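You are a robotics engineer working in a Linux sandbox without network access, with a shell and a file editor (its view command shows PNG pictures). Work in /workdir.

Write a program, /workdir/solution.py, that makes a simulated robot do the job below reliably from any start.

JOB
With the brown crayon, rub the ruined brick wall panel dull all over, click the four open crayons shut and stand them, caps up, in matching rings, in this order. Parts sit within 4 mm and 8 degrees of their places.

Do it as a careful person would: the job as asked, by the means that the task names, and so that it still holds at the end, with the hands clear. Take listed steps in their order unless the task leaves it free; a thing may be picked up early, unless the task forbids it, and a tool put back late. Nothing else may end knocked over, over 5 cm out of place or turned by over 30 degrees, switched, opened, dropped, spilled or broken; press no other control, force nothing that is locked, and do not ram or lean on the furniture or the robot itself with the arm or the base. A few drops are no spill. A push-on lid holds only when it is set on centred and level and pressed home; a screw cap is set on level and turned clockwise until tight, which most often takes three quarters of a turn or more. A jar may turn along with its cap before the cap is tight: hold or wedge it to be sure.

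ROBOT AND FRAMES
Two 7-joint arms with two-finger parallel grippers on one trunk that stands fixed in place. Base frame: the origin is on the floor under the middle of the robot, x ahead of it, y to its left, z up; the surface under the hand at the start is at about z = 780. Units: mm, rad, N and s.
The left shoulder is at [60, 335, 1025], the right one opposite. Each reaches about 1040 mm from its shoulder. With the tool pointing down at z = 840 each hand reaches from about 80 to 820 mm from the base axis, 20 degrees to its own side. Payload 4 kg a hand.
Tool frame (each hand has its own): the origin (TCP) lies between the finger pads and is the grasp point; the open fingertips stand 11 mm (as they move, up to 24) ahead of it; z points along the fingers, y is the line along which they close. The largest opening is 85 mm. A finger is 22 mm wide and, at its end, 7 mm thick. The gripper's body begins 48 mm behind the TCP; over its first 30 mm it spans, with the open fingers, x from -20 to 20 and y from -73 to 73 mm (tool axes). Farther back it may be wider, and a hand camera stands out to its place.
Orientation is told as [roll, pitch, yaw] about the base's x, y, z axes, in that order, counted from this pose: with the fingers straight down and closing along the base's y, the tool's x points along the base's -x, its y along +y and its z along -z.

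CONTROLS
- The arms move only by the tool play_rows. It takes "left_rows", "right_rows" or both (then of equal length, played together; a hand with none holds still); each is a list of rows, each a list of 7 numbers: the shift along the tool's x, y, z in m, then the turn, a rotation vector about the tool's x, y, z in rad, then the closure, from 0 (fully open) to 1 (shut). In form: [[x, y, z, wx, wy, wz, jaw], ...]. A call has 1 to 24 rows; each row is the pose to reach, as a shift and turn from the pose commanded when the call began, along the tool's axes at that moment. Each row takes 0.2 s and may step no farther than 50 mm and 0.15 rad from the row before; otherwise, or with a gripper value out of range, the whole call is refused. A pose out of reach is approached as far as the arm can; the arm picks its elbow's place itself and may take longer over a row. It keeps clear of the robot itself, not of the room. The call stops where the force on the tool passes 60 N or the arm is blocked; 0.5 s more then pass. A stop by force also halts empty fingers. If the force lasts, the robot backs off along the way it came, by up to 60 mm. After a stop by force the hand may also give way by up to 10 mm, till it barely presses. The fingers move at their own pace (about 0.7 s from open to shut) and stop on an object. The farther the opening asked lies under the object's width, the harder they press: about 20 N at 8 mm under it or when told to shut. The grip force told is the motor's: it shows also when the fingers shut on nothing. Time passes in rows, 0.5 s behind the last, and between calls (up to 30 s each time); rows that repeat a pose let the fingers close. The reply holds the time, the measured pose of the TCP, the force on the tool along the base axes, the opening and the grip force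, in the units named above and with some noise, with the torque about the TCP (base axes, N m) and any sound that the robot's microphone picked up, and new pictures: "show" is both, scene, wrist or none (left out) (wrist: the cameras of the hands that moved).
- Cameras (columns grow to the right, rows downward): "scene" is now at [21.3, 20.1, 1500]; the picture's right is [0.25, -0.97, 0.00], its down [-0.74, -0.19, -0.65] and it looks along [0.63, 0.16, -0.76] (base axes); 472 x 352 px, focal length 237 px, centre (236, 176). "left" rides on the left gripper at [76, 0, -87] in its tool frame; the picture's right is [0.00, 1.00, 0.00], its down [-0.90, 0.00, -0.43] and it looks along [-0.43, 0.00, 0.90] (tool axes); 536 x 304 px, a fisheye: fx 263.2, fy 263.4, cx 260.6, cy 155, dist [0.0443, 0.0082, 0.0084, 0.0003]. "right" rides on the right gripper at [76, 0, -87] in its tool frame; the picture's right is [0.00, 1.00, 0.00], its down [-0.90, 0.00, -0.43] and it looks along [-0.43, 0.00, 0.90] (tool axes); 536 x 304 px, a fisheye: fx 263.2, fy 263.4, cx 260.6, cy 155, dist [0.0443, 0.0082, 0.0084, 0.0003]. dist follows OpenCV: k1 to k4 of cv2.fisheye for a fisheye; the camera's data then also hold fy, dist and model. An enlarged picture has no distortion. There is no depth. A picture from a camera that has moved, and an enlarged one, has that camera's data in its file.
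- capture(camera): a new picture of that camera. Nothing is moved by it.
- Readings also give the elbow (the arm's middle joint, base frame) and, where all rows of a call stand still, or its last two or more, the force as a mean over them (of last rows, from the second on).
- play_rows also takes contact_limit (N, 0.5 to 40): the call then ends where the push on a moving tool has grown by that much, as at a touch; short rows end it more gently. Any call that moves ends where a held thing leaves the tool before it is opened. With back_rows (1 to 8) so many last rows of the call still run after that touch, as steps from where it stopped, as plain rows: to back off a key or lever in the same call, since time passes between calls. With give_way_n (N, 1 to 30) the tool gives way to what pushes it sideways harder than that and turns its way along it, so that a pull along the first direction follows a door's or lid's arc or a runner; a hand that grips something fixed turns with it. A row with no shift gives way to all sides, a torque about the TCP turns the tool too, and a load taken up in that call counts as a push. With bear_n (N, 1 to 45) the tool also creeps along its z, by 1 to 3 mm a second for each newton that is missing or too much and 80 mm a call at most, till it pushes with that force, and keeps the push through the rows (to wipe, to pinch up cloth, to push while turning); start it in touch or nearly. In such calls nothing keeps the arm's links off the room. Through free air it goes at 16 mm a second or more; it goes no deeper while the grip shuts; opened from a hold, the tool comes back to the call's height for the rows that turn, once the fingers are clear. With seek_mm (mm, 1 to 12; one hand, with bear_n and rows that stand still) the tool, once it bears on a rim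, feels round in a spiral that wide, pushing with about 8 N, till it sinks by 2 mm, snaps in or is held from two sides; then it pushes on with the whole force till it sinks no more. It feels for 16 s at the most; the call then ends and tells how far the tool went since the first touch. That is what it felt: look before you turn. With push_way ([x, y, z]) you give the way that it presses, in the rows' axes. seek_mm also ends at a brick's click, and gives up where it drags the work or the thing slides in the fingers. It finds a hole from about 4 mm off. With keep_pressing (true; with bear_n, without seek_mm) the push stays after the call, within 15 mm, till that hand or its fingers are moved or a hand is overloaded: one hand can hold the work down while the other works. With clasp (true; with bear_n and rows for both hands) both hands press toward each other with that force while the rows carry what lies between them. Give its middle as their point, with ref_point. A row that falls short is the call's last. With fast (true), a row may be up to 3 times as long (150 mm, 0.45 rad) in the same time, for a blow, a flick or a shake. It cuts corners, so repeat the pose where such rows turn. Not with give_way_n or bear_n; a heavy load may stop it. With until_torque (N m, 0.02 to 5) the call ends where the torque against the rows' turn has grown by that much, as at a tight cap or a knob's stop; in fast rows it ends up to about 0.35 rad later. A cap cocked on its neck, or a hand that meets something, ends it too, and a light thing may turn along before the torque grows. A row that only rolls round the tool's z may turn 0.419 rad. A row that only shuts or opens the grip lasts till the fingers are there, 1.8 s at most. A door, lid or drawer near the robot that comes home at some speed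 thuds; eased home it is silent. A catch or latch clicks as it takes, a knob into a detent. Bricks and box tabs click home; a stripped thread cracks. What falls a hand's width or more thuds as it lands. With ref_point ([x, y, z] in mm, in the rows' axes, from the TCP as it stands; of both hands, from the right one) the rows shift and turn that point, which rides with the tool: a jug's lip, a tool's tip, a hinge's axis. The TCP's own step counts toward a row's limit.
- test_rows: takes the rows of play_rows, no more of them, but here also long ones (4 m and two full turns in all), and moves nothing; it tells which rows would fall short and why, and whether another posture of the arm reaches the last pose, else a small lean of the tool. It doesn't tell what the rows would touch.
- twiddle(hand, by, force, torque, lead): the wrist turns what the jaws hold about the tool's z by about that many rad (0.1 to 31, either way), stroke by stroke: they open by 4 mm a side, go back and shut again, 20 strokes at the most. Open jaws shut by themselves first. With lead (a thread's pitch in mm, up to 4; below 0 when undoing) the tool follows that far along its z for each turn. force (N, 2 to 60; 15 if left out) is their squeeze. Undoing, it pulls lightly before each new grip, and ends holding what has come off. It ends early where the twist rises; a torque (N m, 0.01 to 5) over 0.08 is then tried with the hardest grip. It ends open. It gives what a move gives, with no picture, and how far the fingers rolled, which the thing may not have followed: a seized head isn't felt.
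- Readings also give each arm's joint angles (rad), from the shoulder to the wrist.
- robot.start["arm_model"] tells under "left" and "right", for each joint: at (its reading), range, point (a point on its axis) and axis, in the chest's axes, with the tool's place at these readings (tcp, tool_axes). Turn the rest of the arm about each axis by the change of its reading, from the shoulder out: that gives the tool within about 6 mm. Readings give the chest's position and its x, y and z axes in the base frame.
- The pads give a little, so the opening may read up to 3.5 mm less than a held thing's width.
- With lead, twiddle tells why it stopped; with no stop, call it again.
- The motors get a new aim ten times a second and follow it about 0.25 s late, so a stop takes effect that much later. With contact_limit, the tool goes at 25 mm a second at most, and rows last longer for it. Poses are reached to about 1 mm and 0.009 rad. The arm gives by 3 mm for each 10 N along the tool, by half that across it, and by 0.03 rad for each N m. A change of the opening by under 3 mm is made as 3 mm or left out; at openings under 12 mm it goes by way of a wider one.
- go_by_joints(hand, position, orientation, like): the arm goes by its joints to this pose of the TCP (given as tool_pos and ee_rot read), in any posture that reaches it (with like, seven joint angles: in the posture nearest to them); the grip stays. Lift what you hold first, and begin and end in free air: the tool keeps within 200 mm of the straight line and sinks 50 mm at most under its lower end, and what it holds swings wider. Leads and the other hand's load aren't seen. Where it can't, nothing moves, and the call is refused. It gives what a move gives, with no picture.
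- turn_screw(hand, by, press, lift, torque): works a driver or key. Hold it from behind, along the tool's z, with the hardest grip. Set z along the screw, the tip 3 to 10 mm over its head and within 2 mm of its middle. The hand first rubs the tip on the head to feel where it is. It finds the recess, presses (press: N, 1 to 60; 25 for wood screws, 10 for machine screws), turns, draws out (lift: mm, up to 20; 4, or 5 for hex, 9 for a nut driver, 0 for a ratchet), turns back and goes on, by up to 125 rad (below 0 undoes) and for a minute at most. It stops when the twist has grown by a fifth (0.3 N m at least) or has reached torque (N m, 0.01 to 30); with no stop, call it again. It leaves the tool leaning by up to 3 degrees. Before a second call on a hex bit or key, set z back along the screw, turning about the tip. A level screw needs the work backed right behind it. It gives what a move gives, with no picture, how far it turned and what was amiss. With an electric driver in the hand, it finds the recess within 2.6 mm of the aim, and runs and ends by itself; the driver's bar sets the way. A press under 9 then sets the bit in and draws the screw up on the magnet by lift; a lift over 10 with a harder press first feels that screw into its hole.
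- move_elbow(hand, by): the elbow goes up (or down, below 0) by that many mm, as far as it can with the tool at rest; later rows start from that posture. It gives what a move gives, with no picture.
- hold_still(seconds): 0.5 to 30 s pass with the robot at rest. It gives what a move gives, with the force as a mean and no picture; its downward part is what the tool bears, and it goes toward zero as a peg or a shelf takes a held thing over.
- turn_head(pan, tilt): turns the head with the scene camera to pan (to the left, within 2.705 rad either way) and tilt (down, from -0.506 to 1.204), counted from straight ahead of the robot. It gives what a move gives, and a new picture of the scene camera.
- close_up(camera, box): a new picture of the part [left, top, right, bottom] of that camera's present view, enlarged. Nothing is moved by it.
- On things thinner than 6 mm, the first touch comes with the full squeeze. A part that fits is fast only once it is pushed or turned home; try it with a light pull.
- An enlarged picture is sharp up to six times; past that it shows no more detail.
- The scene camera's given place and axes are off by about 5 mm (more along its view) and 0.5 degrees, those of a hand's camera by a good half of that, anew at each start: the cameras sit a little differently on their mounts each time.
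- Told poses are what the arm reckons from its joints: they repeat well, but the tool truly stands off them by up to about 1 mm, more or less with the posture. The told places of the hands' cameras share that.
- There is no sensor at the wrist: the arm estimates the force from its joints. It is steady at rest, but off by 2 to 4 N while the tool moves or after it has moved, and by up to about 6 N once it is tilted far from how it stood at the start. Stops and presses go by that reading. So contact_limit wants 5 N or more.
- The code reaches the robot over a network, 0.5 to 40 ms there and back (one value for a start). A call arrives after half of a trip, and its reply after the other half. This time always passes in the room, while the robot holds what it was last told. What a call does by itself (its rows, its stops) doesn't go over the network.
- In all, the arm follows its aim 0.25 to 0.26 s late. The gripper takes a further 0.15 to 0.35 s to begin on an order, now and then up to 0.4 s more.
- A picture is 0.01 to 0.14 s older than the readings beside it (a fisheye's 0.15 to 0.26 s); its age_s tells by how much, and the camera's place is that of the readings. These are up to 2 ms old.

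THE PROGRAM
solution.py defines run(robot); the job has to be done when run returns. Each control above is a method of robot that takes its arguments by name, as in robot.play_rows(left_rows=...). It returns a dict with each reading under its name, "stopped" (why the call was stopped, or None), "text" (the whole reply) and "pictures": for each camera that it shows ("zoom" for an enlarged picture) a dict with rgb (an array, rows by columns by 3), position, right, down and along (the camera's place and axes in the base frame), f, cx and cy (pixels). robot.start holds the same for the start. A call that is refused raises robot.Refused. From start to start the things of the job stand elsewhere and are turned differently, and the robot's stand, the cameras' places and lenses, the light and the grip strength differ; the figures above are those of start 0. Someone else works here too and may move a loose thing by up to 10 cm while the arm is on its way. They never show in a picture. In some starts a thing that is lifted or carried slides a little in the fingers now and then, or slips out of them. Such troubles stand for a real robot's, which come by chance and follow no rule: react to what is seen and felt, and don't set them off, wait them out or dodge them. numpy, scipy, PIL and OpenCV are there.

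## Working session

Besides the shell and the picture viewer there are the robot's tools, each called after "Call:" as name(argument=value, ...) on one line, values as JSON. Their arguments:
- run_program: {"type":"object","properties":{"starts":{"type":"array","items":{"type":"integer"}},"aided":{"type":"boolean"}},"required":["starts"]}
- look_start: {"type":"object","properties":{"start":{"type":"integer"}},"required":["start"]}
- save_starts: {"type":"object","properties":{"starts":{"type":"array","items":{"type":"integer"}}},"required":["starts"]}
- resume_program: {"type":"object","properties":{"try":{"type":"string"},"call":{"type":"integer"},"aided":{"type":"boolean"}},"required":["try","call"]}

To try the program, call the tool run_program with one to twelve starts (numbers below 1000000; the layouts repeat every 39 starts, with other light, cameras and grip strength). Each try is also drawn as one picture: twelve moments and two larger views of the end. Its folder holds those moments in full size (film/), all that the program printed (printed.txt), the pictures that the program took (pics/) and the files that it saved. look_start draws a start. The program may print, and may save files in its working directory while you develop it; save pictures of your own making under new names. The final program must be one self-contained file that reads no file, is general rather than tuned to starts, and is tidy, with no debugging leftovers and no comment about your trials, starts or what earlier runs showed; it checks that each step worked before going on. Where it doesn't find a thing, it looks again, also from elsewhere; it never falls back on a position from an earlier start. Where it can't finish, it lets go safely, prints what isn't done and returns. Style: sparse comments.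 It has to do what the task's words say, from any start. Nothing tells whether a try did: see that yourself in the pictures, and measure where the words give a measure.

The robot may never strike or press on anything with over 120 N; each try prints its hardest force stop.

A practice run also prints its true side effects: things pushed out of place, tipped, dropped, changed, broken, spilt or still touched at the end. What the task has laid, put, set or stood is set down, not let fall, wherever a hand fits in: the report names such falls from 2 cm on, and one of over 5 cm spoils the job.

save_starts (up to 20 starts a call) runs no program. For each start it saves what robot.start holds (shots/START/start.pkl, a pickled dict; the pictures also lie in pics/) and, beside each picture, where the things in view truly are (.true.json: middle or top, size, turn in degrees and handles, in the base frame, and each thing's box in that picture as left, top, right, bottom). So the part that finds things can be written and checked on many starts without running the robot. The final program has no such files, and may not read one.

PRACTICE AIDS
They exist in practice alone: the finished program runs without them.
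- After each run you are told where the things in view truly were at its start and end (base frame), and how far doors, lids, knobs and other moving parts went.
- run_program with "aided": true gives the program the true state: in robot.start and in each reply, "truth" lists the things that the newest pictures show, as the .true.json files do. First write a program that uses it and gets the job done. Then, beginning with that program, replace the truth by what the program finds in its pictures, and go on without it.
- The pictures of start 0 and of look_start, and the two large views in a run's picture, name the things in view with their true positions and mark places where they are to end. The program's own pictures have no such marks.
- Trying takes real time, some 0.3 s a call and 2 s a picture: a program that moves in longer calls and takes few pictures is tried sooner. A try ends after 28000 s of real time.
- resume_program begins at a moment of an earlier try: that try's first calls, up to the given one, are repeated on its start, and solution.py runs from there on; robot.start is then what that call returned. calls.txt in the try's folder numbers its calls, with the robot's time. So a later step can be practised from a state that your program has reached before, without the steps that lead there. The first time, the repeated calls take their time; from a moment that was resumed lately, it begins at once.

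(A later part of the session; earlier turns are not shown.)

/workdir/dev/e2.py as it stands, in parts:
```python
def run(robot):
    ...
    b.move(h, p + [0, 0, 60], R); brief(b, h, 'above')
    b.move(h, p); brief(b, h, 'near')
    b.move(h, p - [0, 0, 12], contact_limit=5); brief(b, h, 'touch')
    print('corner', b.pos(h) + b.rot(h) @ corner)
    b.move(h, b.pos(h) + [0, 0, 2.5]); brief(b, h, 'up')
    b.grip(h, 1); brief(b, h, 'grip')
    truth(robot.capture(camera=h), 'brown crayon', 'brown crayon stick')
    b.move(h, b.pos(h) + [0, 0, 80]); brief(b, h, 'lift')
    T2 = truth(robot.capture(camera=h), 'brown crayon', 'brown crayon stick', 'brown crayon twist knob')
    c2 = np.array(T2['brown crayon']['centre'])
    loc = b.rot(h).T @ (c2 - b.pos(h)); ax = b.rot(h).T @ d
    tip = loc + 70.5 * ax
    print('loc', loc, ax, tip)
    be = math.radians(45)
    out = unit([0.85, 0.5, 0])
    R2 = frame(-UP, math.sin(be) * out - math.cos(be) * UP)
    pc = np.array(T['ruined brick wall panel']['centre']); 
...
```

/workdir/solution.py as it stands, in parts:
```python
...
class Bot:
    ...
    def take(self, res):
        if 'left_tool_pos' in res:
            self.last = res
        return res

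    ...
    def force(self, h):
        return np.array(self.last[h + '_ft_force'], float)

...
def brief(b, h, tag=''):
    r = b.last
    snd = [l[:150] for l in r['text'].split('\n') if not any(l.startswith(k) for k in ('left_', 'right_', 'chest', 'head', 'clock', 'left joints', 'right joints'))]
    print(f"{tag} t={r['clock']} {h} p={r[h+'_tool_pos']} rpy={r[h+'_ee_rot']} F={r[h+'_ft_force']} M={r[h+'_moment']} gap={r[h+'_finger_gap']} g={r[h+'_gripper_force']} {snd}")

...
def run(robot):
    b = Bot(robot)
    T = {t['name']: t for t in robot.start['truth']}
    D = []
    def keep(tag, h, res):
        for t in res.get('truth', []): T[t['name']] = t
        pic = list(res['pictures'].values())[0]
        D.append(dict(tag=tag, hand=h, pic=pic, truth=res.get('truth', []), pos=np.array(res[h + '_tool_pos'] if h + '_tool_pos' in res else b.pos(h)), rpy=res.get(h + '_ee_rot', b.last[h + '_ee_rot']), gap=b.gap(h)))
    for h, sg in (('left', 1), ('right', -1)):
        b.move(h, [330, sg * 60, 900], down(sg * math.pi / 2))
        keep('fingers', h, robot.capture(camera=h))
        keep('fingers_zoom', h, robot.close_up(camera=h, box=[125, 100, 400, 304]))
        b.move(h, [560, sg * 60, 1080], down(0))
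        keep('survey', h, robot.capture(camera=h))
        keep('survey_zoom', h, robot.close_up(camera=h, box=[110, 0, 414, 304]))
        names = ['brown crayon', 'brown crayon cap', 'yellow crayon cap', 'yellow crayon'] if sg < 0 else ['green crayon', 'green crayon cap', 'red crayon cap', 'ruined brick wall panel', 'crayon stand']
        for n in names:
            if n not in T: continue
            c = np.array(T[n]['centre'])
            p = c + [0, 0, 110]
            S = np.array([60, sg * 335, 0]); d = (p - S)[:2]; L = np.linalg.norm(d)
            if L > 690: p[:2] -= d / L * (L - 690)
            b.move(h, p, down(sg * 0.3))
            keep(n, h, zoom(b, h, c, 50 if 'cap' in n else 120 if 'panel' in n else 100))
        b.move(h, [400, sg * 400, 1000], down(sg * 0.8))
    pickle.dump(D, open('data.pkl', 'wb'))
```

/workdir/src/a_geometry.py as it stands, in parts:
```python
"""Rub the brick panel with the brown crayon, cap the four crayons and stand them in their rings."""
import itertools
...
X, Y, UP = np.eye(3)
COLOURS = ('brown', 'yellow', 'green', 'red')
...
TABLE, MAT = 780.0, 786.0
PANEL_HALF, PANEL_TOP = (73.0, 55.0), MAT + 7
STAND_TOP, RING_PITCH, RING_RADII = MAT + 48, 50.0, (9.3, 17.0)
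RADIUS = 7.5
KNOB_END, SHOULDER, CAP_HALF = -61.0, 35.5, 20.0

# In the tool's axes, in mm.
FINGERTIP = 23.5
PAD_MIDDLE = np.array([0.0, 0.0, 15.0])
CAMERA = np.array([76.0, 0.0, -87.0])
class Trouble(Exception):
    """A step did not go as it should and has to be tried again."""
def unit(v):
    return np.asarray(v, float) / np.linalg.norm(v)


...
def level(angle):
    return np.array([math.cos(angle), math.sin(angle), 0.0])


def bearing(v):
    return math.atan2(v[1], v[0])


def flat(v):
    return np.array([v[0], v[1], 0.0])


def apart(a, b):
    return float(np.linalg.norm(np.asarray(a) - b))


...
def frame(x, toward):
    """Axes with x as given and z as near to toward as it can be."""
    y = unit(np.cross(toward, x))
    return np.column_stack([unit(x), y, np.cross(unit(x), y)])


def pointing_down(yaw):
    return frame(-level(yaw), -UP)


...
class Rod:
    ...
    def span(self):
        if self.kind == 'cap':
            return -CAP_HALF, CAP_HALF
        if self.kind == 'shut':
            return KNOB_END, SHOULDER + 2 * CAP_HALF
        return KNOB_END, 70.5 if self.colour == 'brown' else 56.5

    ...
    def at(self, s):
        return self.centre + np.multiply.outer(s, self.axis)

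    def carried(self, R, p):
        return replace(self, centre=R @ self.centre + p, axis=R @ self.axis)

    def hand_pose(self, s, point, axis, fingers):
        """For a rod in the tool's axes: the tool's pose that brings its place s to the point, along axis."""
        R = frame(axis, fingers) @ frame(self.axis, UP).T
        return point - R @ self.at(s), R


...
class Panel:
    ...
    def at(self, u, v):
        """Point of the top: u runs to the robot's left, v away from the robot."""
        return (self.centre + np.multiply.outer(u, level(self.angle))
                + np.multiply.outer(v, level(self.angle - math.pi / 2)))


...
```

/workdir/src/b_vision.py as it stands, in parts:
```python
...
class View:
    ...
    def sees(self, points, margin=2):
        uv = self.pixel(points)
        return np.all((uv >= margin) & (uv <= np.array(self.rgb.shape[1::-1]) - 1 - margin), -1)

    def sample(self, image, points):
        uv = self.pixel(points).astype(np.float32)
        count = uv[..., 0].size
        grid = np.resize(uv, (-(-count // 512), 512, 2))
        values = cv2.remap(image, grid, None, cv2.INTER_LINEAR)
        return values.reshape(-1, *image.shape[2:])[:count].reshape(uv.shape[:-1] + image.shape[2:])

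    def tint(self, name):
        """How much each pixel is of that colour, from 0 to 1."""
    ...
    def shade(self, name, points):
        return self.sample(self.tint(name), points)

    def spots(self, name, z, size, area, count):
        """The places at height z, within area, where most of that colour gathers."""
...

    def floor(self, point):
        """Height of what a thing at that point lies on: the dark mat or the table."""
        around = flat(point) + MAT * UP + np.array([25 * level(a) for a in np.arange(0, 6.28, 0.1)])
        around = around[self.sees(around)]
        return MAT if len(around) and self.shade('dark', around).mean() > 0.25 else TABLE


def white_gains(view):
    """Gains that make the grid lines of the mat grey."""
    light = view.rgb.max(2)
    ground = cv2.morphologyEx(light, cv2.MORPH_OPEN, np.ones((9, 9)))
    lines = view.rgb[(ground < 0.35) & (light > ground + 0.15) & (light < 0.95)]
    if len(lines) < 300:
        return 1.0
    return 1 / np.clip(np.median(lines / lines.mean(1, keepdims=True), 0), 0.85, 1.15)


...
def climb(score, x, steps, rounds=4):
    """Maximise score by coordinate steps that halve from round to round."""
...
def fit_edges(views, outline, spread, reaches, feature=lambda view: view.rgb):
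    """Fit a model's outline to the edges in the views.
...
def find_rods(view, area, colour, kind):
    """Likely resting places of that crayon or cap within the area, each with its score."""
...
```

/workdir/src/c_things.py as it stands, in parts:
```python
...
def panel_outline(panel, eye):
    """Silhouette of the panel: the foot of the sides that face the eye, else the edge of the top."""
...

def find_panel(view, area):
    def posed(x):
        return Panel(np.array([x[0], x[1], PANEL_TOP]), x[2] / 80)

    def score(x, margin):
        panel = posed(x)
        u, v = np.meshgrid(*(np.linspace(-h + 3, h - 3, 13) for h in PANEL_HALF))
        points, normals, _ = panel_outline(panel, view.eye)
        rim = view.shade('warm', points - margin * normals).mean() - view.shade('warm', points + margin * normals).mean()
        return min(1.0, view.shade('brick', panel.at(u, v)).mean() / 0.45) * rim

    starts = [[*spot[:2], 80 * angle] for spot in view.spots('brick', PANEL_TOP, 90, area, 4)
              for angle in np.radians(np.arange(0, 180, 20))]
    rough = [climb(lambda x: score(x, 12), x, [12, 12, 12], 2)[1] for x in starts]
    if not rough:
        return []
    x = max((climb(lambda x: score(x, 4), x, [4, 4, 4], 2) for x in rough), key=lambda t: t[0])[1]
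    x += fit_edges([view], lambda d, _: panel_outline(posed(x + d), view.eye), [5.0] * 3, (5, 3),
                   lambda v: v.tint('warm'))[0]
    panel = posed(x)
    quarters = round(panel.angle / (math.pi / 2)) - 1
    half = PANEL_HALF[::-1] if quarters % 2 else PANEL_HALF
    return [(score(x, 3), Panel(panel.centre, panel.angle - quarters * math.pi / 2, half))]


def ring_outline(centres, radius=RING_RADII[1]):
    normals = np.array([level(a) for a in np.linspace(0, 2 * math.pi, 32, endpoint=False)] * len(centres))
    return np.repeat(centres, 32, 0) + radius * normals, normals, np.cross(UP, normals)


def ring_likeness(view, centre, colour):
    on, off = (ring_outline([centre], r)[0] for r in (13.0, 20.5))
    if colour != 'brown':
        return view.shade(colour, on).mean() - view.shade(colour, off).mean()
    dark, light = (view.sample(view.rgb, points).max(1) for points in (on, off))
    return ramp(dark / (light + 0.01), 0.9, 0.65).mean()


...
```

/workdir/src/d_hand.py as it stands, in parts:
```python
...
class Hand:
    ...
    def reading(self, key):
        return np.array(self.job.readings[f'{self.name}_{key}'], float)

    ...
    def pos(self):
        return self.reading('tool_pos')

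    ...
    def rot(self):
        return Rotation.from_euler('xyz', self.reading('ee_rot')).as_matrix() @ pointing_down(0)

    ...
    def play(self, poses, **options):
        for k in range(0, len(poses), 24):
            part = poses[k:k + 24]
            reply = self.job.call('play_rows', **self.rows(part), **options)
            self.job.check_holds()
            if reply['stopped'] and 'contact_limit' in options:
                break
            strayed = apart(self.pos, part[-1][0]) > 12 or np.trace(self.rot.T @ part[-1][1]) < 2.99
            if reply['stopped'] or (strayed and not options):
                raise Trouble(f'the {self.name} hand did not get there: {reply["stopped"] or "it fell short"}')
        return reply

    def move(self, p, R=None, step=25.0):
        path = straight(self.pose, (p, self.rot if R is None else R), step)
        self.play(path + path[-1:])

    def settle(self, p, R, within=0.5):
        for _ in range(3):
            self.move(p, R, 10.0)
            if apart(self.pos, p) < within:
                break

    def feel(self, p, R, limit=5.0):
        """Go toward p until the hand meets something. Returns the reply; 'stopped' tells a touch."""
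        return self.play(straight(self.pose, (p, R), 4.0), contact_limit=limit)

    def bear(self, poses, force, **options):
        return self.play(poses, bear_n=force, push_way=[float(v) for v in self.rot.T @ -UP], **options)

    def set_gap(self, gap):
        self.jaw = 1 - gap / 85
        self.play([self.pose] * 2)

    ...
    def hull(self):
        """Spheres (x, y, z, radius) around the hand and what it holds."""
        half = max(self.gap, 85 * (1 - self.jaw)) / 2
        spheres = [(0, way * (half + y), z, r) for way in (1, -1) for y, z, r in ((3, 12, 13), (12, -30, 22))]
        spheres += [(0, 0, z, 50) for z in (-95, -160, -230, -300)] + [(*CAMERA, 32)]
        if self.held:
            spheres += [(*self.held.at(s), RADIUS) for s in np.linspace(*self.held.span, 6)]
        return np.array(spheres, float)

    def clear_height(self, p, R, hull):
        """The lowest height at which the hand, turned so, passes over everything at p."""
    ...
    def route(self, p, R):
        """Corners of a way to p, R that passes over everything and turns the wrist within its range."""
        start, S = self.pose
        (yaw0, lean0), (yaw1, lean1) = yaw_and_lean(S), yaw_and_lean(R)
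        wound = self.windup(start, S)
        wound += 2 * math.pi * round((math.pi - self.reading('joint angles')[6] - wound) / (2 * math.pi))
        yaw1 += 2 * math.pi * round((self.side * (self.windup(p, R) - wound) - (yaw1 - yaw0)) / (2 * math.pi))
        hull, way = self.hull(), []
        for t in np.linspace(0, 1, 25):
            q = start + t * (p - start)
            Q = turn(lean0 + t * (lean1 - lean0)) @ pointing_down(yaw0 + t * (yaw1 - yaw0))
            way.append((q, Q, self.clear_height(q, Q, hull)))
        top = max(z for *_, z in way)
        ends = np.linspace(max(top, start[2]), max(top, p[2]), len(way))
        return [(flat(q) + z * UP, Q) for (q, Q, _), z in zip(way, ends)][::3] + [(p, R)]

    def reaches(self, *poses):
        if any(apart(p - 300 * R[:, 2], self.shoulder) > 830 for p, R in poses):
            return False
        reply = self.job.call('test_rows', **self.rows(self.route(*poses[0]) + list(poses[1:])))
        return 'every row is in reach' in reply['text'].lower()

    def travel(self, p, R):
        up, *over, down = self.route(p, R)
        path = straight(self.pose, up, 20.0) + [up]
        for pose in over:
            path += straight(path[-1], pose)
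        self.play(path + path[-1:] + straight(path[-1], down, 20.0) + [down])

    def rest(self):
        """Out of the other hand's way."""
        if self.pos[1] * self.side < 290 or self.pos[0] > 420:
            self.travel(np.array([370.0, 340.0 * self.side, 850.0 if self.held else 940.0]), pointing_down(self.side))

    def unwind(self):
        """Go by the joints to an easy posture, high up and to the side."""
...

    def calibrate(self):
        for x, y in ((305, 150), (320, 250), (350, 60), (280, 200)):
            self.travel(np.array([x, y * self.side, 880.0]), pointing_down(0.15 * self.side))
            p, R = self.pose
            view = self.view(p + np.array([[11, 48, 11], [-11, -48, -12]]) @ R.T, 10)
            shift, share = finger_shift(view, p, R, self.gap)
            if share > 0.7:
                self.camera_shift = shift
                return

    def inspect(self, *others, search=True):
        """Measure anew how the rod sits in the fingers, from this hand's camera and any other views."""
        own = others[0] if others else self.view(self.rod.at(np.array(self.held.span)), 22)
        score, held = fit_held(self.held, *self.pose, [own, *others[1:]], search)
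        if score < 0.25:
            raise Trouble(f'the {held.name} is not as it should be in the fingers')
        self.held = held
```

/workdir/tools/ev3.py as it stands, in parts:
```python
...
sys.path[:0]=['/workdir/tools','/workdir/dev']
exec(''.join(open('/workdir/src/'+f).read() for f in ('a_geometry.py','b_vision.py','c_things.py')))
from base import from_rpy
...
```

```bash
cd /workdir/src && python3 - <<'E'
s=open('b_vision.py').read()
a=s.index('    def floor(self'); b=s.index('def white_gains')
s=s[:a]+'''    def floor(self, point):
        """Height of what a thing at that point lies on: the dark mat, the panel or the table."""
        ring = flat(point) + MAT * UP + np.array([25 * level(a) for a in np.arange(0, 6.28, 0.1)])
        ring = ring[self.sees(ring)]
        if len(ring) and self.shade('brick', ring).mean() > 0.55:
            return PANEL_TOP
        return MAT if len(ring) and self.shade('dark', ring).mean() > 0.25 else TABLE

    def bare(self, points):
        """Whether nothing but even, light table shows at these points."""
        colours = self.sample(self.rgb, points)
        usual = np.median(colours, axis=0)
        return self.sees(points).all() and usual[0] > 0.35 and np.abs(colours - usual).max() < 0.2


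'''+s[b:]
open('b_vision.py','w').write(s)

s=open('a_geometry.py').read()
s=s.replace('''    def carried(self, R, p):''','''    def points(self, count=2):
        return self.at(np.linspace(*self.span, count))

    def distance(self, other):
        return np.linalg.norm(self.points(20)[:, None] - other.points(20), axis=-1).min()

    def carried(self, R, p):''')
s=s.replace('''RADIUS = 7.5
''','''RADIUS = 7.5
BENCH = (250.0, 880.0, -480.0, 480.0)
''')
open('a_geometry.py','w').write(s)

s=open('c_things.py').read()
a=s.index('def find_panel'); b=s.index('def ring_outline')
s=s[:a]+'''def panel_likeness(view, panel, margin):
    u, v = np.meshgrid(*(np.linspace(-h + 3, h - 3, 13) for h in panel.half))
    points, normals, _ = panel_outline(panel, view.eye)
    inner, outer = (view.shade('warm', points + d * normals).mean() for d in (-margin, margin))
    return min(1.0, view.shade('brick', panel.at(u, v)).mean() / 0.45) * (inner - outer)


def shifted(panel, x):
    return replace(panel, centre=panel.centre + [x[0], x[1], 0], angle=panel.angle + x[2] / 80)


def fit_panel(view, panel):
    panel = shifted(panel, climb(lambda x: panel_likeness(view, shifted(panel, x), 4), [0] * 3, [4] * 3, 2)[1])
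    x, _ = fit_edges([view], lambda x, _: panel_outline(shifted(panel, x), view.eye), [5.0] * 3, (5, 3),
                     lambda v: v.tint('warm'))
    panel = shifted(panel, x)
    return panel_likeness(view, panel, 3), panel


def find_panel(view, area):
    found = []
    for spot in view.spots('brick', PANEL_TOP, 90, area, 3):
        start = Panel(spot, 0.0)
        _, x = max((climb(lambda x: panel_likeness(view, shifted(start, x), 12), [0, 0, 80 * angle], [12] * 3, 2)
                    for angle in np.radians(np.arange(0, 180, 20))), key=lambda t: t[0])
        score, panel = fit_panel(view, shifted(start, x))
        quarters = round(panel.angle / (math.pi / 2)) - 1
        half = PANEL_HALF[::-1] if quarters % 2 else PANEL_HALF
        found.append((score, Panel(panel.centre, panel.angle - quarters * math.pi / 2, half)))
    return found


'''+s[b:]
s+='''

def fit_ring(view, centre, colour):
    _, x = climb(lambda x: ring_likeness(view, centre + [*x, 0], colour) - 0.004 * np.hypot(*x), [0, 0], [3, 3], 2)
    centre = centre + [*x, 0]
    x, _ = fit_edges([view], lambda x, _: ring_outline([centre + x]), [3.0, 3.0, 0.7], (4, 2.5))
    return ring_likeness(view, centre + x, colour), centre + x
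'''
open('c_things.py','w').write(s)

s=open('d_hand.py').read()
s=s.replace('''        spheres += [(0, 0, z, 50) for z in (-95, -160, -230, -300)] + [(*CAMERA, 32)]
        if self.held:
            spheres += [(*self.held.at(s), RADIUS) for s in np.linspace(*self.held.span, 6)]''','''        spheres += [(0, 0, z, 50) for z in (-95, -160, -230, -300)] + [(*(CAMERA + y * Y), 28) for y in (-30, 30)]
        if self.held:
            spheres += [(*point, RADIUS) for point in self.held.points(6)]''')
s=s.replace('''            self.travel(np.array([370.0, 340.0 * self.side, 850.0 if self.held else 940.0]), pointing_down(self.side))''','''            p, R = np.array([370.0, 340.0 * self.side, 0.0]), pointing_down(self.side)
            self.travel(p + UP * (self.clear_height(p, R, self.hull()) if self.held else 930.0), R)''')
a=s.index('    def inspect(')
s=s[:a]+'''    def inspect(self, views=(), search=True):
        """Measure anew how the rod sits in the fingers; the first view has to be this hand's own."""
        score, held = fit_held(self.held, *self.pose, views or [self.view(self.rod.points(), 22)], search)
        if score > 0.25:
            self.held = held
        return score > 0.25
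'''
open('d_hand.py','w').write(s)
E
cat > e_job.py <<'E'


# ---------------------------------------------------------------- the job

@dataclass
class Grip:
    """Take a rod at its place s, with that end (1: tip, -1: knob) ahead and the hand slanted or rolled."""
    s: float
    slant: float = 0.0
    ahead: int = 1
    roll: float = 0.0

    def pose(self, rod, hand):
        outward = bearing(rod.centre - hand.shoulder)
        if rod.upright:
            axis = np.array([0.64, 0.0, 0.768])
            held = replace(rod, centre=14.0 * UP + 8.2 * axis, axis=axis)
            return held.hand_pose(0.0, rod.centre, rod.axis, level(outward + hand.side * (0.35 + self.roll)))
        sin, cos = math.sin(self.slant), math.cos(self.slant)
        lowest = np.array([-11.0 if self.slant else 0.0, 0.0, FINGERTIP])
        axis = self.ahead * np.array([cos, 0.0, sin])
        held = replace(rod, centre=lowest + 6.0 * np.array([sin, 0.0, -cos]) - self.s * axis, axis=axis)
        across = np.cross(UP, rod.axis)
        across *= np.sign(across @ level(outward))
        return held.hand_pose(0.0, rod.centre, rod.axis, math.tan(self.roll) * across - UP)


RUBBING_GRIP = Grip(17.0, math.radians(45))
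CAPPING_GRIP = Grip(0.0)
CAP_GRIP = Grip(-8.0)
STANDING_GRIP = Grip(14.0, math.radians(45), -1)
MOVING_GRIPS = [Grip(0.0, 0.0, ahead, roll) for roll in (0.0, 0.1, 0.17, 0.24, 0.32, 0.42) for ahead in (1, -1)]
MEETING = np.array([370.0, -70.0, 835.0])
SURE = 0.55


def around(point, reach):
    return point[0] - reach, point[0] + reach, point[1] - reach, point[1] + reach


def cross_of(point, reach):
    return point + reach * np.array([X, -X, Y, -Y])


def best_of(found):
    score, thing = max(found, key=lambda t: t[0], default=(0.0, None))
    return thing if score > SURE else None


class Job:
    def __init__(self, robot):
        self.robot, self.readings = robot, robot.start
        self.left, self.right = self.hands = Hand(self, 'left'), Hand(self, 'right')
        self.places, self.doubted = {}, set()
        self.table_views, self.blocked = [], []
        self.strokes = {hand: 0 for hand in self.hands}
        self.rubbed, self.shut, self.stood = set(), set(), set()

    def call(self, control, **arguments):
        try:
            reply = getattr(self.robot, control)(**arguments)
        except self.robot.Refused as refusal:
            raise Trouble(f'{control} was refused: {refusal}') from None
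        if 'left_tool_pos' in reply:
            self.readings = reply
        return reply

    def other(self, hand):
        return self.left if hand is self.right else self.right

    def rods(self):
        return [thing for thing in self.places.values() if isinstance(thing, Rod)]

    def check_holds(self):
        for hand in self.hands:
            if hand.held and hand.gap < 9:
                rod, hand.held = hand.rod, None
                self.places[rod.name] = replace(rod, centre=flat(rod.centre) + MAT * UP, axis=level(bearing(rod.axis)))
                self.doubted.add(rod.name)
                raise Trouble(f'the {rod.name} slipped out of the fingers')

    def obstacles(self):
        """(place, radius, top) of whatever may stand higher than a lying crayon."""
        tall = [(rod.centre, CAP_HALF, MAT + 2 * CAP_HALF) for rod in self.rods() if rod.kind == 'cap']
        stand = self.places.get('stand')
        if stand:
            tall.append((stand.centre, 70.0, STAND_TOP))
            tall += [(stand.rings[colour], RADIUS, STAND_TOP + 100) for colour in self.stood]
        return tall

    # ------------------------------------------------------------ finding things

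    def finder(self, name):
        """A function that finds this thing in a view, and how far the thing reaches from its centre."""
        if name in ('panel', 'stand'):
            return (find_panel, 115) if name == 'panel' else (find_stand, 80)
        colour, part = name.split()
        kind = 'cap' if part == 'cap' else 'shut' if colour in self.shut else 'open'

        def find(view, area):
            return [(score, rod) for score, rod in find_rods(view, area, colour, kind) if not self.taken(rod)]

        return find, 45 if kind == 'cap' else 95

    def taken(self, rod):
        """Whether that place is filled by the stand or, for a cap, by its crayon."""
        stand, crayon = self.places.get('stand'), self.places.get(rod.colour + ' crayon')
        if stand and apart(rod.centre[:2], stand.centre[:2]) < 55:
            return True
        return rod.kind == 'cap' and crayon and crayon.name not in self.doubted and rod.distance(crayon) < 8

    def look_down(self, hand, x, y):
        self.other(hand).rest()
        hand.jaw = 0.0
        p = np.array([x, y, 1070.0])
        hand.travel(p, pointing_down(hand.side * max(0.0, hand.side * bearing(p - hand.shoulder) + 0.3)))
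        hand.move(hand.pos)
        return hand.view()

    def spot(self, name, hand, wide):
        """Take candidates from a wide view and judge each in an enlarged one."""
        find, size = self.finder(name)
        hint = self.places.get(name) or self.places.get('panel')
        found = [(score - (0.001 * max(0.0, apart(thing.centre, hint.centre) - 220) if hint else 0), thing)
                 for score, thing in find(wide, BENCH)]
        tried = []
        for score, guess in sorted(found, key=lambda t: -t[0]):
            if score > 0.2 and len(tried) < 3 and all(apart(guess.centre, place) > 30 for place in tried):
                tried.append(guess.centre)
                thing = best_of(find(hand.view(cross_of(guess.centre, size), 0), around(guess.centre, size)))
                if thing:
                    self.places[name] = thing
                    self.doubted.discard(name)
                    return

    def unknown(self, names):
        return [name for name in names if name not in self.places or name in self.doubted]

    def search(self, names):
        """Look from one high viewpoint after another until these things are found."""
        lookouts = [(self.left, 620, 130), (self.right, 680, -170), (self.left, 670, 10), (self.right, 540, -40),
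                    (self.left, 400, 110), (self.right, 400, -110), (self.left, 560, 300), (self.right, 480, -280)]
        if names[0] in self.places:
            lookouts.sort(key=lambda t: apart(t[1:], self.places[names[0]].centre[:2]))
        for hand, x, y in lookouts:
            if self.unknown(names) and not hand.held:
                wide = self.look_down(hand, x, y)
                for name in self.unknown(names):
                    self.spot(name, hand, wide)

    def where(self, name):
        self.search([name])
        if self.unknown([name]):
            raise Trouble(f'the {name} is not to be seen')
        return self.places[name]

    def look_again(self, hand, name):
        """A near look at a thing from where the hand is. Tells whether it has kept its place."""
        old = self.places[name]
        find, size = self.finder(name)
        new = best_of(find(hand.view(cross_of(old.centre, size), 0), around(old.centre, size)))
        new = new or best_of(find(hand.view(), around(old.centre, 170)))
        if not new:
            self.doubted.add(name)
            raise Trouble(f'the {name} is no longer where it was')
        self.places[name] = new
        return apart(new.centre, old.centre) < 12 and not (isinstance(new, Rod) and new.axis @ old.axis < 0.96)

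    def survey(self):
        for hand in self.hands:
            hand.unwind()
        for hand in self.hands:
            self.other(hand).rest()
            hand.calibrate()
            view = self.look_down(hand, 400, 110 * hand.side)
            hand.gains = white_gains(view)
            self.table_views.append(view)
        self.search(['stand', 'panel'] + [f'{colour} {part}' for part in ('crayon', 'cap') for colour in COLOURS])
        self.where('stand')

    # ------------------------------------------------------------ taking and laying down

    def first_grip(self, hand, rod, grips):
        self.other(hand).rest()
        for grip in grips:
            p, R = grip.pose(rod, hand)
            if hand.reaches(hand.hover(rod.points().mean(0), R), (p, R), (p - 8 * UP, R)):
                return grip
        return None

    def take(self, hand, name, grips):
        """Pick the thing up with the first of these grips that is in reach; False if none is."""
        for _ in range(4):
            rod = self.where(name)
            grip = self.first_grip(hand, rod, grips)
            if not grip:
                return False
            hand.jaw = 0.0
            hand.travel(*hand.hover(rod.points().mean(0), grip.pose(rod, hand)[1]))
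            hand.move(hand.pos)
            if self.look_again(hand, name):
                self.close_on(hand, self.places[name], grip)
                return True
        raise Trouble(f'the {name} does not lie still')

    def close_on(self, hand, rod, grip):
        p, R = grip.pose(rod, hand)
        back = -30 * R[:, 2] if rod.upright else 20 * UP
        hand.set_gap(36 if rod.upright else 30)
        hand.move(p + back, R)
        hand.settle(p + back, R, 1.0)
        if rod.upright:
            hand.feel(p, R)
        else:
            hand.feel(p - 8 * UP, R)
            if grip.roll:
                hand.set_gap(20)
                hand.feel(p - 8 * UP, R)
            hand.move(hand.pos + 1.0 * UP)
        if apart(hand.pos, p) < 10:
            hand.set_gap(0)
        if not 11 < hand.gap < 18:
            hand.set_gap(max(hand.gap, 30))
            hand.move(hand.pos + 2 * back)
            raise Trouble(f'the fingers did not get round the {rod.name}')
        p, R = hand.pose
        held = rod.carried(R.T, -R.T @ p)
        hand.held = replace(held, centre=held.centre * [1, 0, 1], axis=unit(held.axis * [1, 0, 1]))
        del self.places[rod.name]
        hand.move(p + 25 * UP, step=12.0)

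    def free_place(self, rod, wish, axis):
        """The nearest place to wish on bare table, with room for the fingers."""
        along, across = np.meshgrid(np.arange(rod.span[0] - 12, rod.span[1] + 13, 4), np.arange(-28, 29, 4))
        patch = along.reshape(-1, 1) * axis + across.reshape(-1, 1) * np.cross(UP, axis)
        grid = itertools.product(range(330, 431, 10), range(-300, 371, 10))
        for x, y in sorted(grid, key=lambda t: math.hypot(2 * (t[0] - wish[0]), t[1] - wish[1])):
            place = replace(rod, centre=np.array([x, y, TABLE + RADIUS]), axis=axis)
            if (all(place.distance(other) > 44 for other in self.rods() + self.blocked)
                    and any(view.bare(patch + [x, y, TABLE]) for view in self.table_views)):
                return place
        raise Trouble('there is no free place on the table')

    def lay(self, hand, wish, heading):
        """Lay what the hand holds on the table near wish, its axis along heading or as near to it as can be."""
        self.other(hand).rest()
        for change in (0.0, 0.6, -0.6, 1.3, -1.3, math.pi):
            place = self.free_place(hand.held, wish, level(heading + change))
            p, R = hand.held.hand_pose(0.0, place.centre, place.axis, -UP)
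            if hand.reaches((p + 28 * UP, R), (p - 8 * UP, R)):
                break
        hand.travel(p + 28 * UP, R)
        hand.inspect()
        p, R = hand.held.hand_pose(0.0, place.centre, place.axis, -UP)
        p[2] = max(p[2], TABLE + FINGERTIP * -R[2, 2] + 11 * abs(R[2, 0]))
        hand.move(p + 12 * UP, R)
        touch = hand.feel(p - 14 * UP, R)
        if not touch['stopped'] or hand.pos[2] > p[2] + 9:
            self.blocked.append(place)
            hand.move(p + 30 * UP)
            raise Trouble(f'the {place.name} did not come to lie on the table')
        hand.move(hand.pos + 0.8 * UP)
        self.places[place.name], hand.held = place, None
        hand.set_gap(20)
        hand.set_gap(34)
        hand.move(hand.pos + 45 * UP)

    def grips_like(self, grip, rod):
        return [replace(grip, roll=roll) for roll in ((0.0, 0.5, 1.0) if rod.upright else (0.0,))]

    def bring_within_reach(self, hand, name, grip):
        """If the hand cannot take the thing like that, have either hand lay it in front of the robot."""
        rod = self.where(name)
        if self.first_grip(hand, rod, self.grips_like(grip, rod)):
            return
        for helper in sorted(self.hands, key=lambda h: apart(h.shoulder, rod.centre)):
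            if not helper.held and self.take(helper, name, MOVING_GRIPS):
                self.lay(helper, (370, 50 if hand is self.left else -130), math.pi * (grip.ahead > 0))
                return
        raise Trouble(f'the {name} is out of reach')

    def fetch(self, hand, name, grip):
        for _ in range(3):
            self.bring_within_reach(hand, name, grip)
            if self.take(hand, name, self.grips_like(grip, self.places[name])):
                return
        raise Trouble(f'the {name} is out of reach')

    # ------------------------------------------------------------ rubbing

    def hold_panel(self, hand):
        """Press the shut fingers on this hand's end of the panel."""
        for _ in range(4):
            panel = self.where('panel')
            self.other(hand).rest()
            inward = -hand.side * level(panel.angle)
            point = panel.at(hand.side * (panel.half[0] - 12), 0.0)
            for lean in (0.15, 0.45, 0.8):
                R = frame(UP, 0.55 * inward + lean * level(bearing(point - hand.shoulder)) - 0.83 * UP)
                R = frame(np.cross(R[:, 1], unit(0.55 * inward + lean * level(bearing(point - hand.shoulder)) - 0.83 * UP)), -UP)
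                hover = hand.hover(panel.centre, R, 250)
                if hand.reaches(hover, (point - R @ [-11, 0, FINGERTIP], R)):
                    break
            hand.jaw = 0.0
            hand.travel(*hover)
            hand.move(hand.pos)
            if not self.look_again(hand, 'panel'):
                continue
            panel = self.places['panel']
            p = panel.at(hand.side * (panel.half[0] - 12), 0.0) - R @ [-11, 0, FINGERTIP]
            hand.set_gap(0)
            hand.travel(p + 14 * UP, R)
            if hand.feel(p - 5 * UP, R)['stopped'] and abs(hand.pos[2] - p[2]) < 4.5:
                hand.bear([hand.pose] * 5, 15.0, keep_pressing=True)
                if self.panel_stays(hand):
                    return
            hand.move(hand.pos + 40 * UP)
        raise Trouble('the panel could not be held down')

    def panel_stays(self, holder):
        old = self.places['panel']
        score, new = fit_panel(holder.view(), old)
        if score > 0.35:
            self.places['panel'] = new
        return score > 0.35 and apart(new.centre, old.centre) < 8

    def lanes(self, hand):
        """The strokes over this hand's half of the panel, as (u, v) points: twice over, there and back."""
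        length, width = (half - 4.5 for half in self.places['panel'].half)
        vs = np.linspace(-width, width, round(2 * width / 3) + 1)
        us = hand.side * np.linspace(-4.0, length, 8)
        return [[(u, v) for u in us[::-1 if k % 2 else 1]] for k, v in enumerate([*vs, *vs[::-1]])]

    def rub(self, hand):
        holder = self.other(hand)
        self.fetch(hand, 'brown crayon', RUBBING_GRIP)
        self.hold_panel(holder)
        lanes = self.lanes(hand)

        def pose(u, v, fingers, lift=0.0):
            return hand.held.hand_pose(hand.held.span[1], self.places['panel'].at(u, v) + lift * UP, -UP, fingers)

        ways = [level(self.places['panel'].angle - math.pi / 2 + hand.side * a) for a in (0.15, 0.45, -0.15, 0.8)]
        corners = [lanes[k][end] for k in (0, len(lanes) // 2) for end in (0, -1)]
        fingers = next((way for way in ways if hand.reaches(*(pose(*corner, way, 10) for corner in corners))), None)
        if fingers is None:
            raise Trouble('the panel is out of reach')
        hand.travel(*pose(*lanes[self.strokes[hand]][0], fingers, 28))
        setbacks = 0
        while self.strokes[hand] < len(lanes):
            batch = lanes[self.strokes[hand]:self.strokes[hand] + 18]
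            if not hand.inspect() or self.held_badly(hand) or setbacks > 3:
                raise Trouble('the brown crayon does not sit well in the fingers')
            hand.move(*pose(*batch[0][0], fingers, 10))
            p, R = pose(*batch[0][0], fingers)
            if not hand.feel(p - 6 * UP, R)['stopped']:
                raise Trouble('the crayon did not meet the panel')
            height, done = hand.pos[2], 0
            for k in range(0, len(batch), 3):
                path = [pose(u, v, fingers) for lane in batch[k:k + 3] for u, v in lane]
                hand.bear([(flat(p) + hand.pos[2] * UP, R) for p, R in path], 5.5)
                if abs(hand.pos[2] - height) > 3:
                    setbacks += 1
                    break
                done += len(batch[k:k + 3])
            hand.move(hand.pos + 18 * UP)
            if not self.panel_stays(holder):
                raise Trouble('the panel has moved')
            self.strokes[hand] += done
        self.rubbed.add(hand)
        holder.move(holder.pos + 40 * UP)
        self.lay(hand, (370, 50), math.pi)

    def held_badly(self, hand):
        slant = math.atan2(abs(hand.held.axis[2]), abs(hand.held.axis[0]))
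        return abs(slant - RUBBING_GRIP.slant) > 0.2 or hand.held.at(hand.held.span[1])[2] < 40

    # ------------------------------------------------------------ capping

    def meeting_pose(self, hand, distance):
        """Crayon and cap face each other along y, their ends that far from the meeting point."""
        roll = math.radians(50 if hand is self.left else -20)
        return hand.held.hand_pose(hand.held.span[1], MEETING + hand.side * distance * Y, -hand.side * Y,
                                   -UP * math.cos(roll) - X * math.sin(roll))

    def inspect_both(self, search):
        crayon, cap = self.left.rod, self.right.rod
        points = np.vstack([crayon.at(np.array([10.0, crayon.span[1]])), cap.at(np.array([0.0, CAP_HALF]))])
        views = [hand.view(points, 22 if search else 12) for hand in self.hands]
        if not (self.left.inspect(views, search) and self.right.inspect(views[::-1], search)):
            raise Trouble('crayon and cap are not seen as they should be in the fingers')

    def cap_pose(self, s):
        """The right hand's pose that has the cap's mouth at place s of the crayon."""
        crayon = self.left.rod
        return self.right.held.hand_pose(CAP_HALF, crayon.at(s), -crayon.axis, self.right.rot[:, 2])

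    def mouth(self):
        crayon = self.left.rod
        return (self.right.rod.at(CAP_HALF) - crayon.centre) @ crayon.axis

    def cap(self, colour):
        left, right = self.hands
        self.bring_within_reach(left, colour + ' crayon', CAPPING_GRIP)
        self.fetch(right, colour + ' cap', CAP_GRIP)
        self.fetch(left, colour + ' crayon', CAPPING_GRIP)
        tip = left.held.span[1]
        left.travel(*self.meeting_pose(left, 0))
        right.travel(*self.meeting_pose(right, 70))
        right.move(*self.meeting_pose(right, 30))
        self.inspect_both(True)
        if (PAD_MIDDLE - left.held.centre) @ left.held.axis > 20 or (PAD_MIDDLE - right.held.centre) @ right.held.axis > 8:
            raise Trouble('too little of the crayon or cap stands out of the fingers')
        left.move(*self.meeting_pose(left, 0))
        for _ in range(3):
            right.settle(*self.cap_pose(tip + 7))
            self.inspect_both(False)
            right.settle(*self.cap_pose(tip + 3), 0.3)
            if self.push_cap_home():
                break
            right.move(*self.cap_pose(tip + 12), 8.0)
        else:
            raise Trouble(f'the {colour} cap did not click')
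        self.shut.add(colour)
        left.held, right.held = replace(left.held, kind='shut'), None
        right.set_gap(34)
        right.move(right.pos - 50 * right.rot[:, 2] - 20 * Y)
        self.lay(left, (370, 240), math.pi / 4)

    def push_cap_home(self):
        right = self.right
        for s in (46.0, SHOULDER - 2):
            if right.feel(*self.cap_pose(s), 6.0)['stopped']:
                break
        if self.mouth() > SHOULDER + 9:
            return False
        p, R = right.pose
        axis = right.rod.axis
        clicked = False
        for limit in (12.0, 8.0):
            reply = right.feel(right.pos + 25 * axis, R, limit)
            clicked = clicked or bool(reply.get('heard'))
            if clicked:
                break
        right.move(p + (self.left.rod.centre - self.left.rod.centre), R, 4.0)
        return clicked

    # ------------------------------------------------------------ standing

    def look_at_stand(self):
        hand = self.left
        for _ in range(3):
            stand = self.where('stand')
            self.right.rest()
            hand.jaw = 0.0
            hand.travel(*hand.hover(stand.centre, pointing_down(0.3), 250))
            hand.move(hand.pos)
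            if self.look_again(hand, 'stand'):
                return

    def stand_up(self, colour):
        hand = self.left
        self.fetch(hand, colour + ' crayon', STANDING_GRIP)
        ring = self.places['stand'].rings[colour]

        def pose(lift, fingers):
            return hand.held.hand_pose(KNOB_END, ring + lift * UP, UP, fingers)

        ways = [level(a) for a in (0.1, 0.35, -0.15)]
        fingers = next((way for way in ways if hand.reaches(pose(25, way), pose(-45, way))), None)
        if fingers is None:
            raise Trouble('the stand is out of reach')
        hand.travel(*pose(25, fingers))
        for _ in range(3):
            for search in (True, False):
                view = hand.view(np.vstack([cross_of(ring, 17), hand.rod.at(np.array([KNOB_END, 20.0]))]), 14)
                score, ring = fit_ring(view, ring, colour)
                if not hand.inspect([view], search) or score < 0.4:
                    raise Trouble(f'the {colour} crayon and its ring are not seen as they should be')
                hand.settle(*pose(9, fingers))
            hand.settle(*pose(3, fingers))
            hand.feel(*pose(-52, fingers))
            if hand.rod.at(KNOB_END)[2] < STAND_TOP - 25:
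                break
            hand.move(*pose(14, fingers))
        else:
            raise Trouble(f'the {colour} crayon did not go into its ring')
        hand.move(hand.pos + 0.8 * UP)
        hand.held = None
        self.stood.add(colour)
        hand.set_gap(19)
        hand.set_gap(28)
        hand.move(hand.pos - 50 * hand.rot[:, 2] - 30 * fingers, step=12.0)

    # ------------------------------------------------------------ the whole

    def let_go(self):
        """Back both hands off and lay down whatever they hold."""
        for hand in self.hands:
            hand.move(hand.pos + 30 * UP, step=10.0)
        for hand in self.hands:
            if hand.held:
                self.lay(hand, (370, 50 if hand is self.left else -130), math.pi)

    def attempt(self, step, done):
        for _ in range(6):
            if done():
                return True
            try:
                if self.left.held or self.right.held:
                    self.let_go()
                step()
            except Trouble as trouble:
                print(f'Trouble: {trouble}.')
        return done()

    def work(self):
        steps = [('looking round', self.survey, lambda: 'stand' in self.places)]
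        steps += [(f'rubbing the {h.name} half of the panel', lambda h=h: self.rub(h), lambda h=h: h in self.rubbed)
                  for h in (self.right, self.left)]
        steps += [(f'capping the {c} crayon', lambda c=c: self.cap(c), lambda c=c: c in self.shut) for c in COLOURS]
        for _, step, done in steps:
            if not self.attempt(step, done):
                return
        self.look_at_stand()
        for c in sorted(COLOURS, key=lambda c: -self.places['stand'].rings[c] @ level(0.1)):
            if not self.attempt(lambda: self.stand_up(c), lambda: c in self.stood):
                return
        self.left.rest()


def run(robot):
    Job(robot).work()
E
python3 - <<'E'
s=open('/workdir/src/e_job.py').read()
s=s.replace('''                R = frame(UP, 0.55 * inward + lean * level(bearing(point - hand.shoulder)) - 0.83 * UP)
                R = frame(np.cross(R[:, 1], unit(0.55 * inward + lean * level(bearing(point - hand.shoulder)) - 0.83 * UP)), -UP)
''','''                fingers = unit(0.55 * inward + lean * level(panel.angle - math.pi / 2) - 0.83 * UP)
                R = frame(np.cross(np.cross(fingers, UP), fingers), fingers)
''')
open('/workdir/src/e_job.py','w').write(s)
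E
cat > ../dev/log.py <<'E'


# ================= development logging
import pickle, time, traceback
np.set_printoptions(precision=1, suppress=True, linewidth=200)
LOG = []
TRUE = {}
NAMES = {'panel': 'ruined brick wall panel', 'stand': 'crayon stand'}
def tname(n): return NAMES.get(n, n.replace(' cap', ' crayon cap'))
def say(job, *a): print(f"[{job.ncall} {job.readings['clock']:.0f}s]", *a)
_call = Job.call
def call(self, control, **kw):
    self.ncall = getattr(self, 'ncall', 0) + 1
    r = _call(self, control, **kw)
    for t in r.get('truth') or []: TRUE[t['name']] = t
    if r.get('heard'): say(self, 'heard', r['heard'])
    if r.get('stopped') and 'contact_limit' not in kw: say(self, 'STOP', r['stopped'])
    if control == 'test_rows' and 'every row is in reach' not in r['text'].lower(): say(self, 'noreach', r['text'][:150].replace('\n', ' '))
    return r
Job.call = call
def rod_err(rod, R=np.eye(3)):
    t = TRUE.get(tname(rod.name))
    if not t: return ''
    k = TRUE.get(rod.colour + ' crayon twist knob') if rod.kind != 'cap' else None
    return f"err {R.T @ (rod.centre - t['centre'])}" + (f" axerr {R.T @ (rod.axis - k['axis']) * 57}" if k else f" tilt {t['tilt']}/{math.degrees(math.acos(abs(rod.axis[2]))):.0f} yaw {t['yaw']}")
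def wrap(cls, name, after=None, before=None):
    f = getattr(cls, name)
    def g(self, *a, **k):
        if before: before(self, *a, **k)
        r = f(self, *a, **k)
        if after: after(self, r, *a, **k)
        return r
    setattr(cls, name, g)
def thing_err(job, name, hand):
    th = job.places.get(name); t = TRUE.get(tname(name))
    if th is None or name in job.doubted: return 'NOT FOUND'
    if isinstance(th, Rod): return f"{th.centre} {'UP' if th.upright else round(math.degrees(bearing(th.axis)))} " + rod_err(th, hand.rot)
    return f"{th.centre} " + (f"{math.degrees(th.angle):.1f}" if name == 'panel' else '') + (f" err {(th.centre - t['centre'])[:2]}" if t else '')
wrap(Job, 'spot', lambda j, r, name, hand, w: say(j, 'spot', hand.name, name, thing_err(j, name, hand)))
wrap(Job, 'look_again', lambda j, r, hand, name: say(j, 'look', hand.name, name, r, thing_err(j, name, hand)))
wrap(Job, 'panel_stays', lambda j, r, hand: say(j, 'stays', r, thing_err(j, 'panel', hand)))
wrap(Job, 'close_on', lambda j, r, hand, rod, grip: say(j, 'took', hand.name, rod.name, 'roll', grip.roll, 'gap', hand.gap, hand.reading('gripper_force'), hand.held.centre, hand.held.axis * 10, 'q', hand.reading('joint angles')))
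wrap(Hand, 'calibrate', lambda h, r: say(h.job, 'calib', h.name, h.camera_shift, 'q', h.reading('joint angles')))
wrap(Hand, 'feel', lambda h, r, p, R, *a: say(h.job, '  feel', h.name, bool(r['stopped']), 'short', h.pos - p, 'F', h.reading('ft_force'), f"mouth {h.job.mouth():.1f} FL {h.job.left.reading('ft_force')}" if h.job.left.held and h.job.right.held else ''))
for n in ('rub', 'cap', 'stand_up', 'let_go', 'lay'):
    wrap(Job, n, before=lambda j, *a, n=n: say(j, '==', n, getattr(a[0], 'name', a[0]) if a else ''))
_fit_held = fit_held
def fit_held(held, p, R, views, search=True):
    score, new = _fit_held(held, p, R, views, search)
    rod = new.carried(R, p)
    print(f"   held {held.name} n{len(views)} sc {score:.2f} d {new.centre - held.centre} da {(new.axis - held.axis) * 57}", rod_err(rod, R))
    if KEEP: LOG.append(('held', held.__dict__, p, R, [(v.data, v.eye, JOB.left.gains, JOB.right.gains) for v in views], search, dict(TRUE)))
    return score, new
_fit_ring = fit_ring
def fit_ring(view, centre, colour):
    score, new = _fit_ring(view, centre, colour)
    print(f"   ring {colour} sc {score:.2f} {new} d {new - centre}")
    return score, new
_Trouble = Trouble.__init__
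KEEP = True
def run(robot):
    global JOB
    JOB = Job(robot); JOB.ncall = 0
    try:
        JOB.work()
    except Exception:
        traceback.print_exc(file=__import__('sys').stdout)
    say(JOB, 'END', [h.name for h in JOB.rubbed], JOB.shut, JOB.stood)
    if KEEP: pickle.dump(LOG, open('log.pkl', 'wb'))
E
cat > ../build.sh <<'E'
#!/bin/bash
# usage: build.sh [extra files...]
cd /workdir && cat src/a_geometry.py src/b_vision.py src/c_things.py src/d_hand.py src/e_job.py "$@" > solution.py && python3 -c "import ast;ast.parse(open('solution.py').read())" && wc -l solution.py
E
chmod +x ../build.sh && ../build.sh dev/log.py
```

```text
1343 solution.py
```

Call:
run_program(starts=[4], aided=true)

```text
start 4: the program ran to its end; ended at 243 s after 139 calls; force stops 0; side effects: crayon brown is still touched; picture: runs/016_start4/film.png
truly, at the start (base frame, mm): brown crayon middle [529.0, -204.0, 794.0], turned -128.0 degrees; ruined brick wall panel middle [663.0, -145.0, 790.0], turned -104.0 degrees; crayon stand middle [660.0, 95.0, 810.0], turned -90.0 degrees; red crayon middle [555.0, 65.0, 794.0], turned 0.0 degrees; green crayon middle [500.0, 65.0, 794.0], turned 0.0 degrees; yellow crayon middle [775.0, -270.0, 794.0], turned 0.0 degrees; red crayon cap middle [630.0, -10.0, 794.0], turned 90.0 degrees; brown crayon cap middle [630.0, -290.0, 806.0], turned -90.0 degrees; green crayon cap middle [515.0, -60.0, 794.0], turned 90.0 degrees; yellow crayon cap middle [700.0, -260.0, 794.0], turned 90.0 degrees; brown crayon twist knob middle [497.0, -244.0, 794.0], turned to 1260.0 degrees (shut 0.0, open 1260.0); green crayon twist knob middle [500.0, 117.0, 794.0], turned to 630.0 degrees (shut 0.0, open 1260.0); wet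 paste panel middle [520.0, -425.0, 782.0], turned -96.0 degrees; green crayon stick middle [500.0, 26.0, 794.0], slid to 14.0 (shut 0.0, open 28.0); red crayon twist knob middle [555.0, 117.0, 794.0], turned to 630.0 degrees (shut 0.0, open 1260.0); red crayon stick middle [555.0, 26.0, 794.0], slid to 14.0 (shut 0.0, open 28.0)
truly, at the end (base frame, mm): brown crayon middle [618.0, -127.0, 891.0], turned -20.0 degrees; ruined brick wall panel middle [664.0, -146.0, 790.0], turned -104.0 degrees; crayon stand middle [660.0, 95.0, 810.0], turned -90.0 degrees; red crayon middle [555.0, 65.0, 794.0], turned 0.0 degrees; green crayon middle [500.0, 65.0, 794.0], turned 0.0 degrees; yellow crayon middle [775.0, -270.0, 794.0], turned 0.0 degrees; red crayon cap middle [630.0, -10.0, 794.0], turned 90.0 degrees; brown crayon cap middle [630.0, -290.0, 806.0], turned -90.0 degrees; green crayon cap middle [515.0, -60.0, 794.0], turned 90.0 degrees; yellow crayon cap middle [700.0, -260.0, 794.0], turned 90.0 degrees; brown crayon stick middle [617.0, -127.0, 838.0], slid to 28.0 (shut 0.0, open 28.0); glass craft mat middle [645.0, -100.0, 783.0], turned -90.0 degrees; practice brick panel middle [778.0, -80.0, 788.0], turned -93.0 degrees; red crayon stick middle [555.0, 26.0, 794.0], slid to 14.0 (shut 0.0, open 28.0); weathered brick panel middle [765.0, 60.0, 788.0], turned -86.0 degrees; yellow crayon twist knob middle [775.0, -218.0, 794.0], turned to 630.0 degrees (shut 0.0, open 1260.0)
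truly, parts that move: brown crayon twist knob turns from 0 (shut) to 1260 (open) degrees: 1260 at the start, 1260 to 1260 on the way, 1260 at the end; green crayon twist knob turns from 0 (shut) to 1260 (open) degrees: 630 at the start, 630 to 630 on the way, 630 at the end; green crayon stick slides from 0 (shut) to 28 (open) mm: 14 at the start, 14 to 14 on the way, 14 at the end; red crayon twist knob turns from 0 (shut) to 1260 (open) degrees: 630 at the start, 630 to 630 on the way, 630 at the end; red crayon stick slides from 0 (shut) to 28 (open) mm: 14 at the start, 14 to 14 on the way, 14 at the end; brown crayon stick slides from 0 (shut) to 28 (open) mm: 28 at the start, 28 to 28 on the way, 28 at the end; yellow crayon twist knob turns from 0 (shut) to 1260 (open) degrees: 630 at the start, 630 to 630 on the way, 630 at the end
.   793. ] 75.6 err [-0.5  3. ]
[57 110s]   feel left True short [0.9 0.  4.6] F [-1.5 -1.1  0.6] 
[59 112s] stays True [ 664.  -146.5  793. ] 75.8 err [-0.  -0.5]
   held brown crayon n1 sc 0.10 d [-2.7 -0.1 -0.5] da [ 1.3 -0.1 -1.3] err [-2.  -0.6  0.5] axerr [ 1.   0.2 -1. ]
Trouble: the brown crayon does not sit well in the fingers.
[62 116s] == let_go 
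Trouble: the left hand did not get there: it fell short.
[63 118s] == let_go 
[65 121s] == lay right
   held brown crayon n1 sc 0.24 d [ 0.2  0.  -1.8] da [-0.3  0.2  0.3] err [ 0.1 -0.2 -1.5] axerr [-0.7  0.3  0.7]
[71 134s]   feel right True short [ 0.1  0.2 13.6] F [-0.8  0.2  2.9] 
[75 138s] == rub right
[80 143s] look right brown crayon True [ 370.6 -129.4  787.5] 180 err [-0.1  0.6 -0.8] axerr [-0.   0.5 -0. ]
[84 150s]   feel right True short [-0.4 -0.3  6.7] F [0.5 0.2 4.9] 
[87 154s] took right brown crayon roll 0.0 gap 14.4 35.9 [-18.8   0.    6.6] [7.1 0.  7.1] q [ 0.2  0.9 -0.2  1.4 -0.1  1.5  2.8]
[92 166s] look left panel True [ 663.2 -145.3  793. ] 75.8 err [-0.8 -0.3]
[95 173s]   feel left True short [0.3 0.8 4.7] F [-1.7 -0.8  0.6] 
[97 175s] stays True [ 665.3 -144.9  793. ] 74.0 err [1.3 0.1]
   held brown crayon n1 sc 0.10 d [-1.9 -0.2  1.3] da [ 1.2  0.2 -1.3] err [-2.6 -0.6 -0. ] axerr [ 1.3  0.4 -1.4]
Trouble: the brown crayon does not sit well in the fingers.
[100 180s] == let_go 
Trouble: the left hand did not get there: it fell short.
[101 181s] == let_go 
[103 184s] == lay right
   held brown crayon n1 sc 0.25 d [ 0.5  0.2 -0.1] da [ 0.   0.2 -0. ] err [ 1.   0.1 -1.8] axerr [-0.8  0.3  0.8]
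[109 196s]   feel right True short [ 0.5  0.3 18.8] F [-1.7  0.   4.4] 
[113 201s] == rub right
[118 206s] look right brown crayon True [ 370.  -129.8  787.5] 180 err [-0.4  0.2 -1.1] axerr [-0.   0.5 -0. ]
[122 213s]   feel right True short [ 0.2 -0.2  6.5] F [0.  0.  4.5] 
[125 216s] took right brown crayon roll 0.0 gap 14.4 36.0 [-18.5   0.    6.8] [ 7.1 -0.   7. ] q [ 0.2  0.9 -0.2  1.4 -0.1  1.5  2.8]
[130 228s] look left panel True [ 663.7 -142.4  793. ] 75.6 err [-0.3  2.6]
[133 235s]   feel left True short [0.8 0.7 4.7] F [-1.7 -2.3  0.2] 
[135 237s] stays True [ 665.7 -143.6  793. ] 75.7 err [0.7 2.4]
   held brown crayon n1 sc 0.09 d [-1.9 -0.2  0.6] da [ 0.9  0.3 -0.9] err [-2.5 -0.2  0.2] axerr [ 1.   0.5 -1. ]
Trouble: the brown crayon does not sit well in the fingers.
[138 242s] == let_go 
Trouble: the left hand did not get there: it fell short.
[139 243s] END [] set() set()
```

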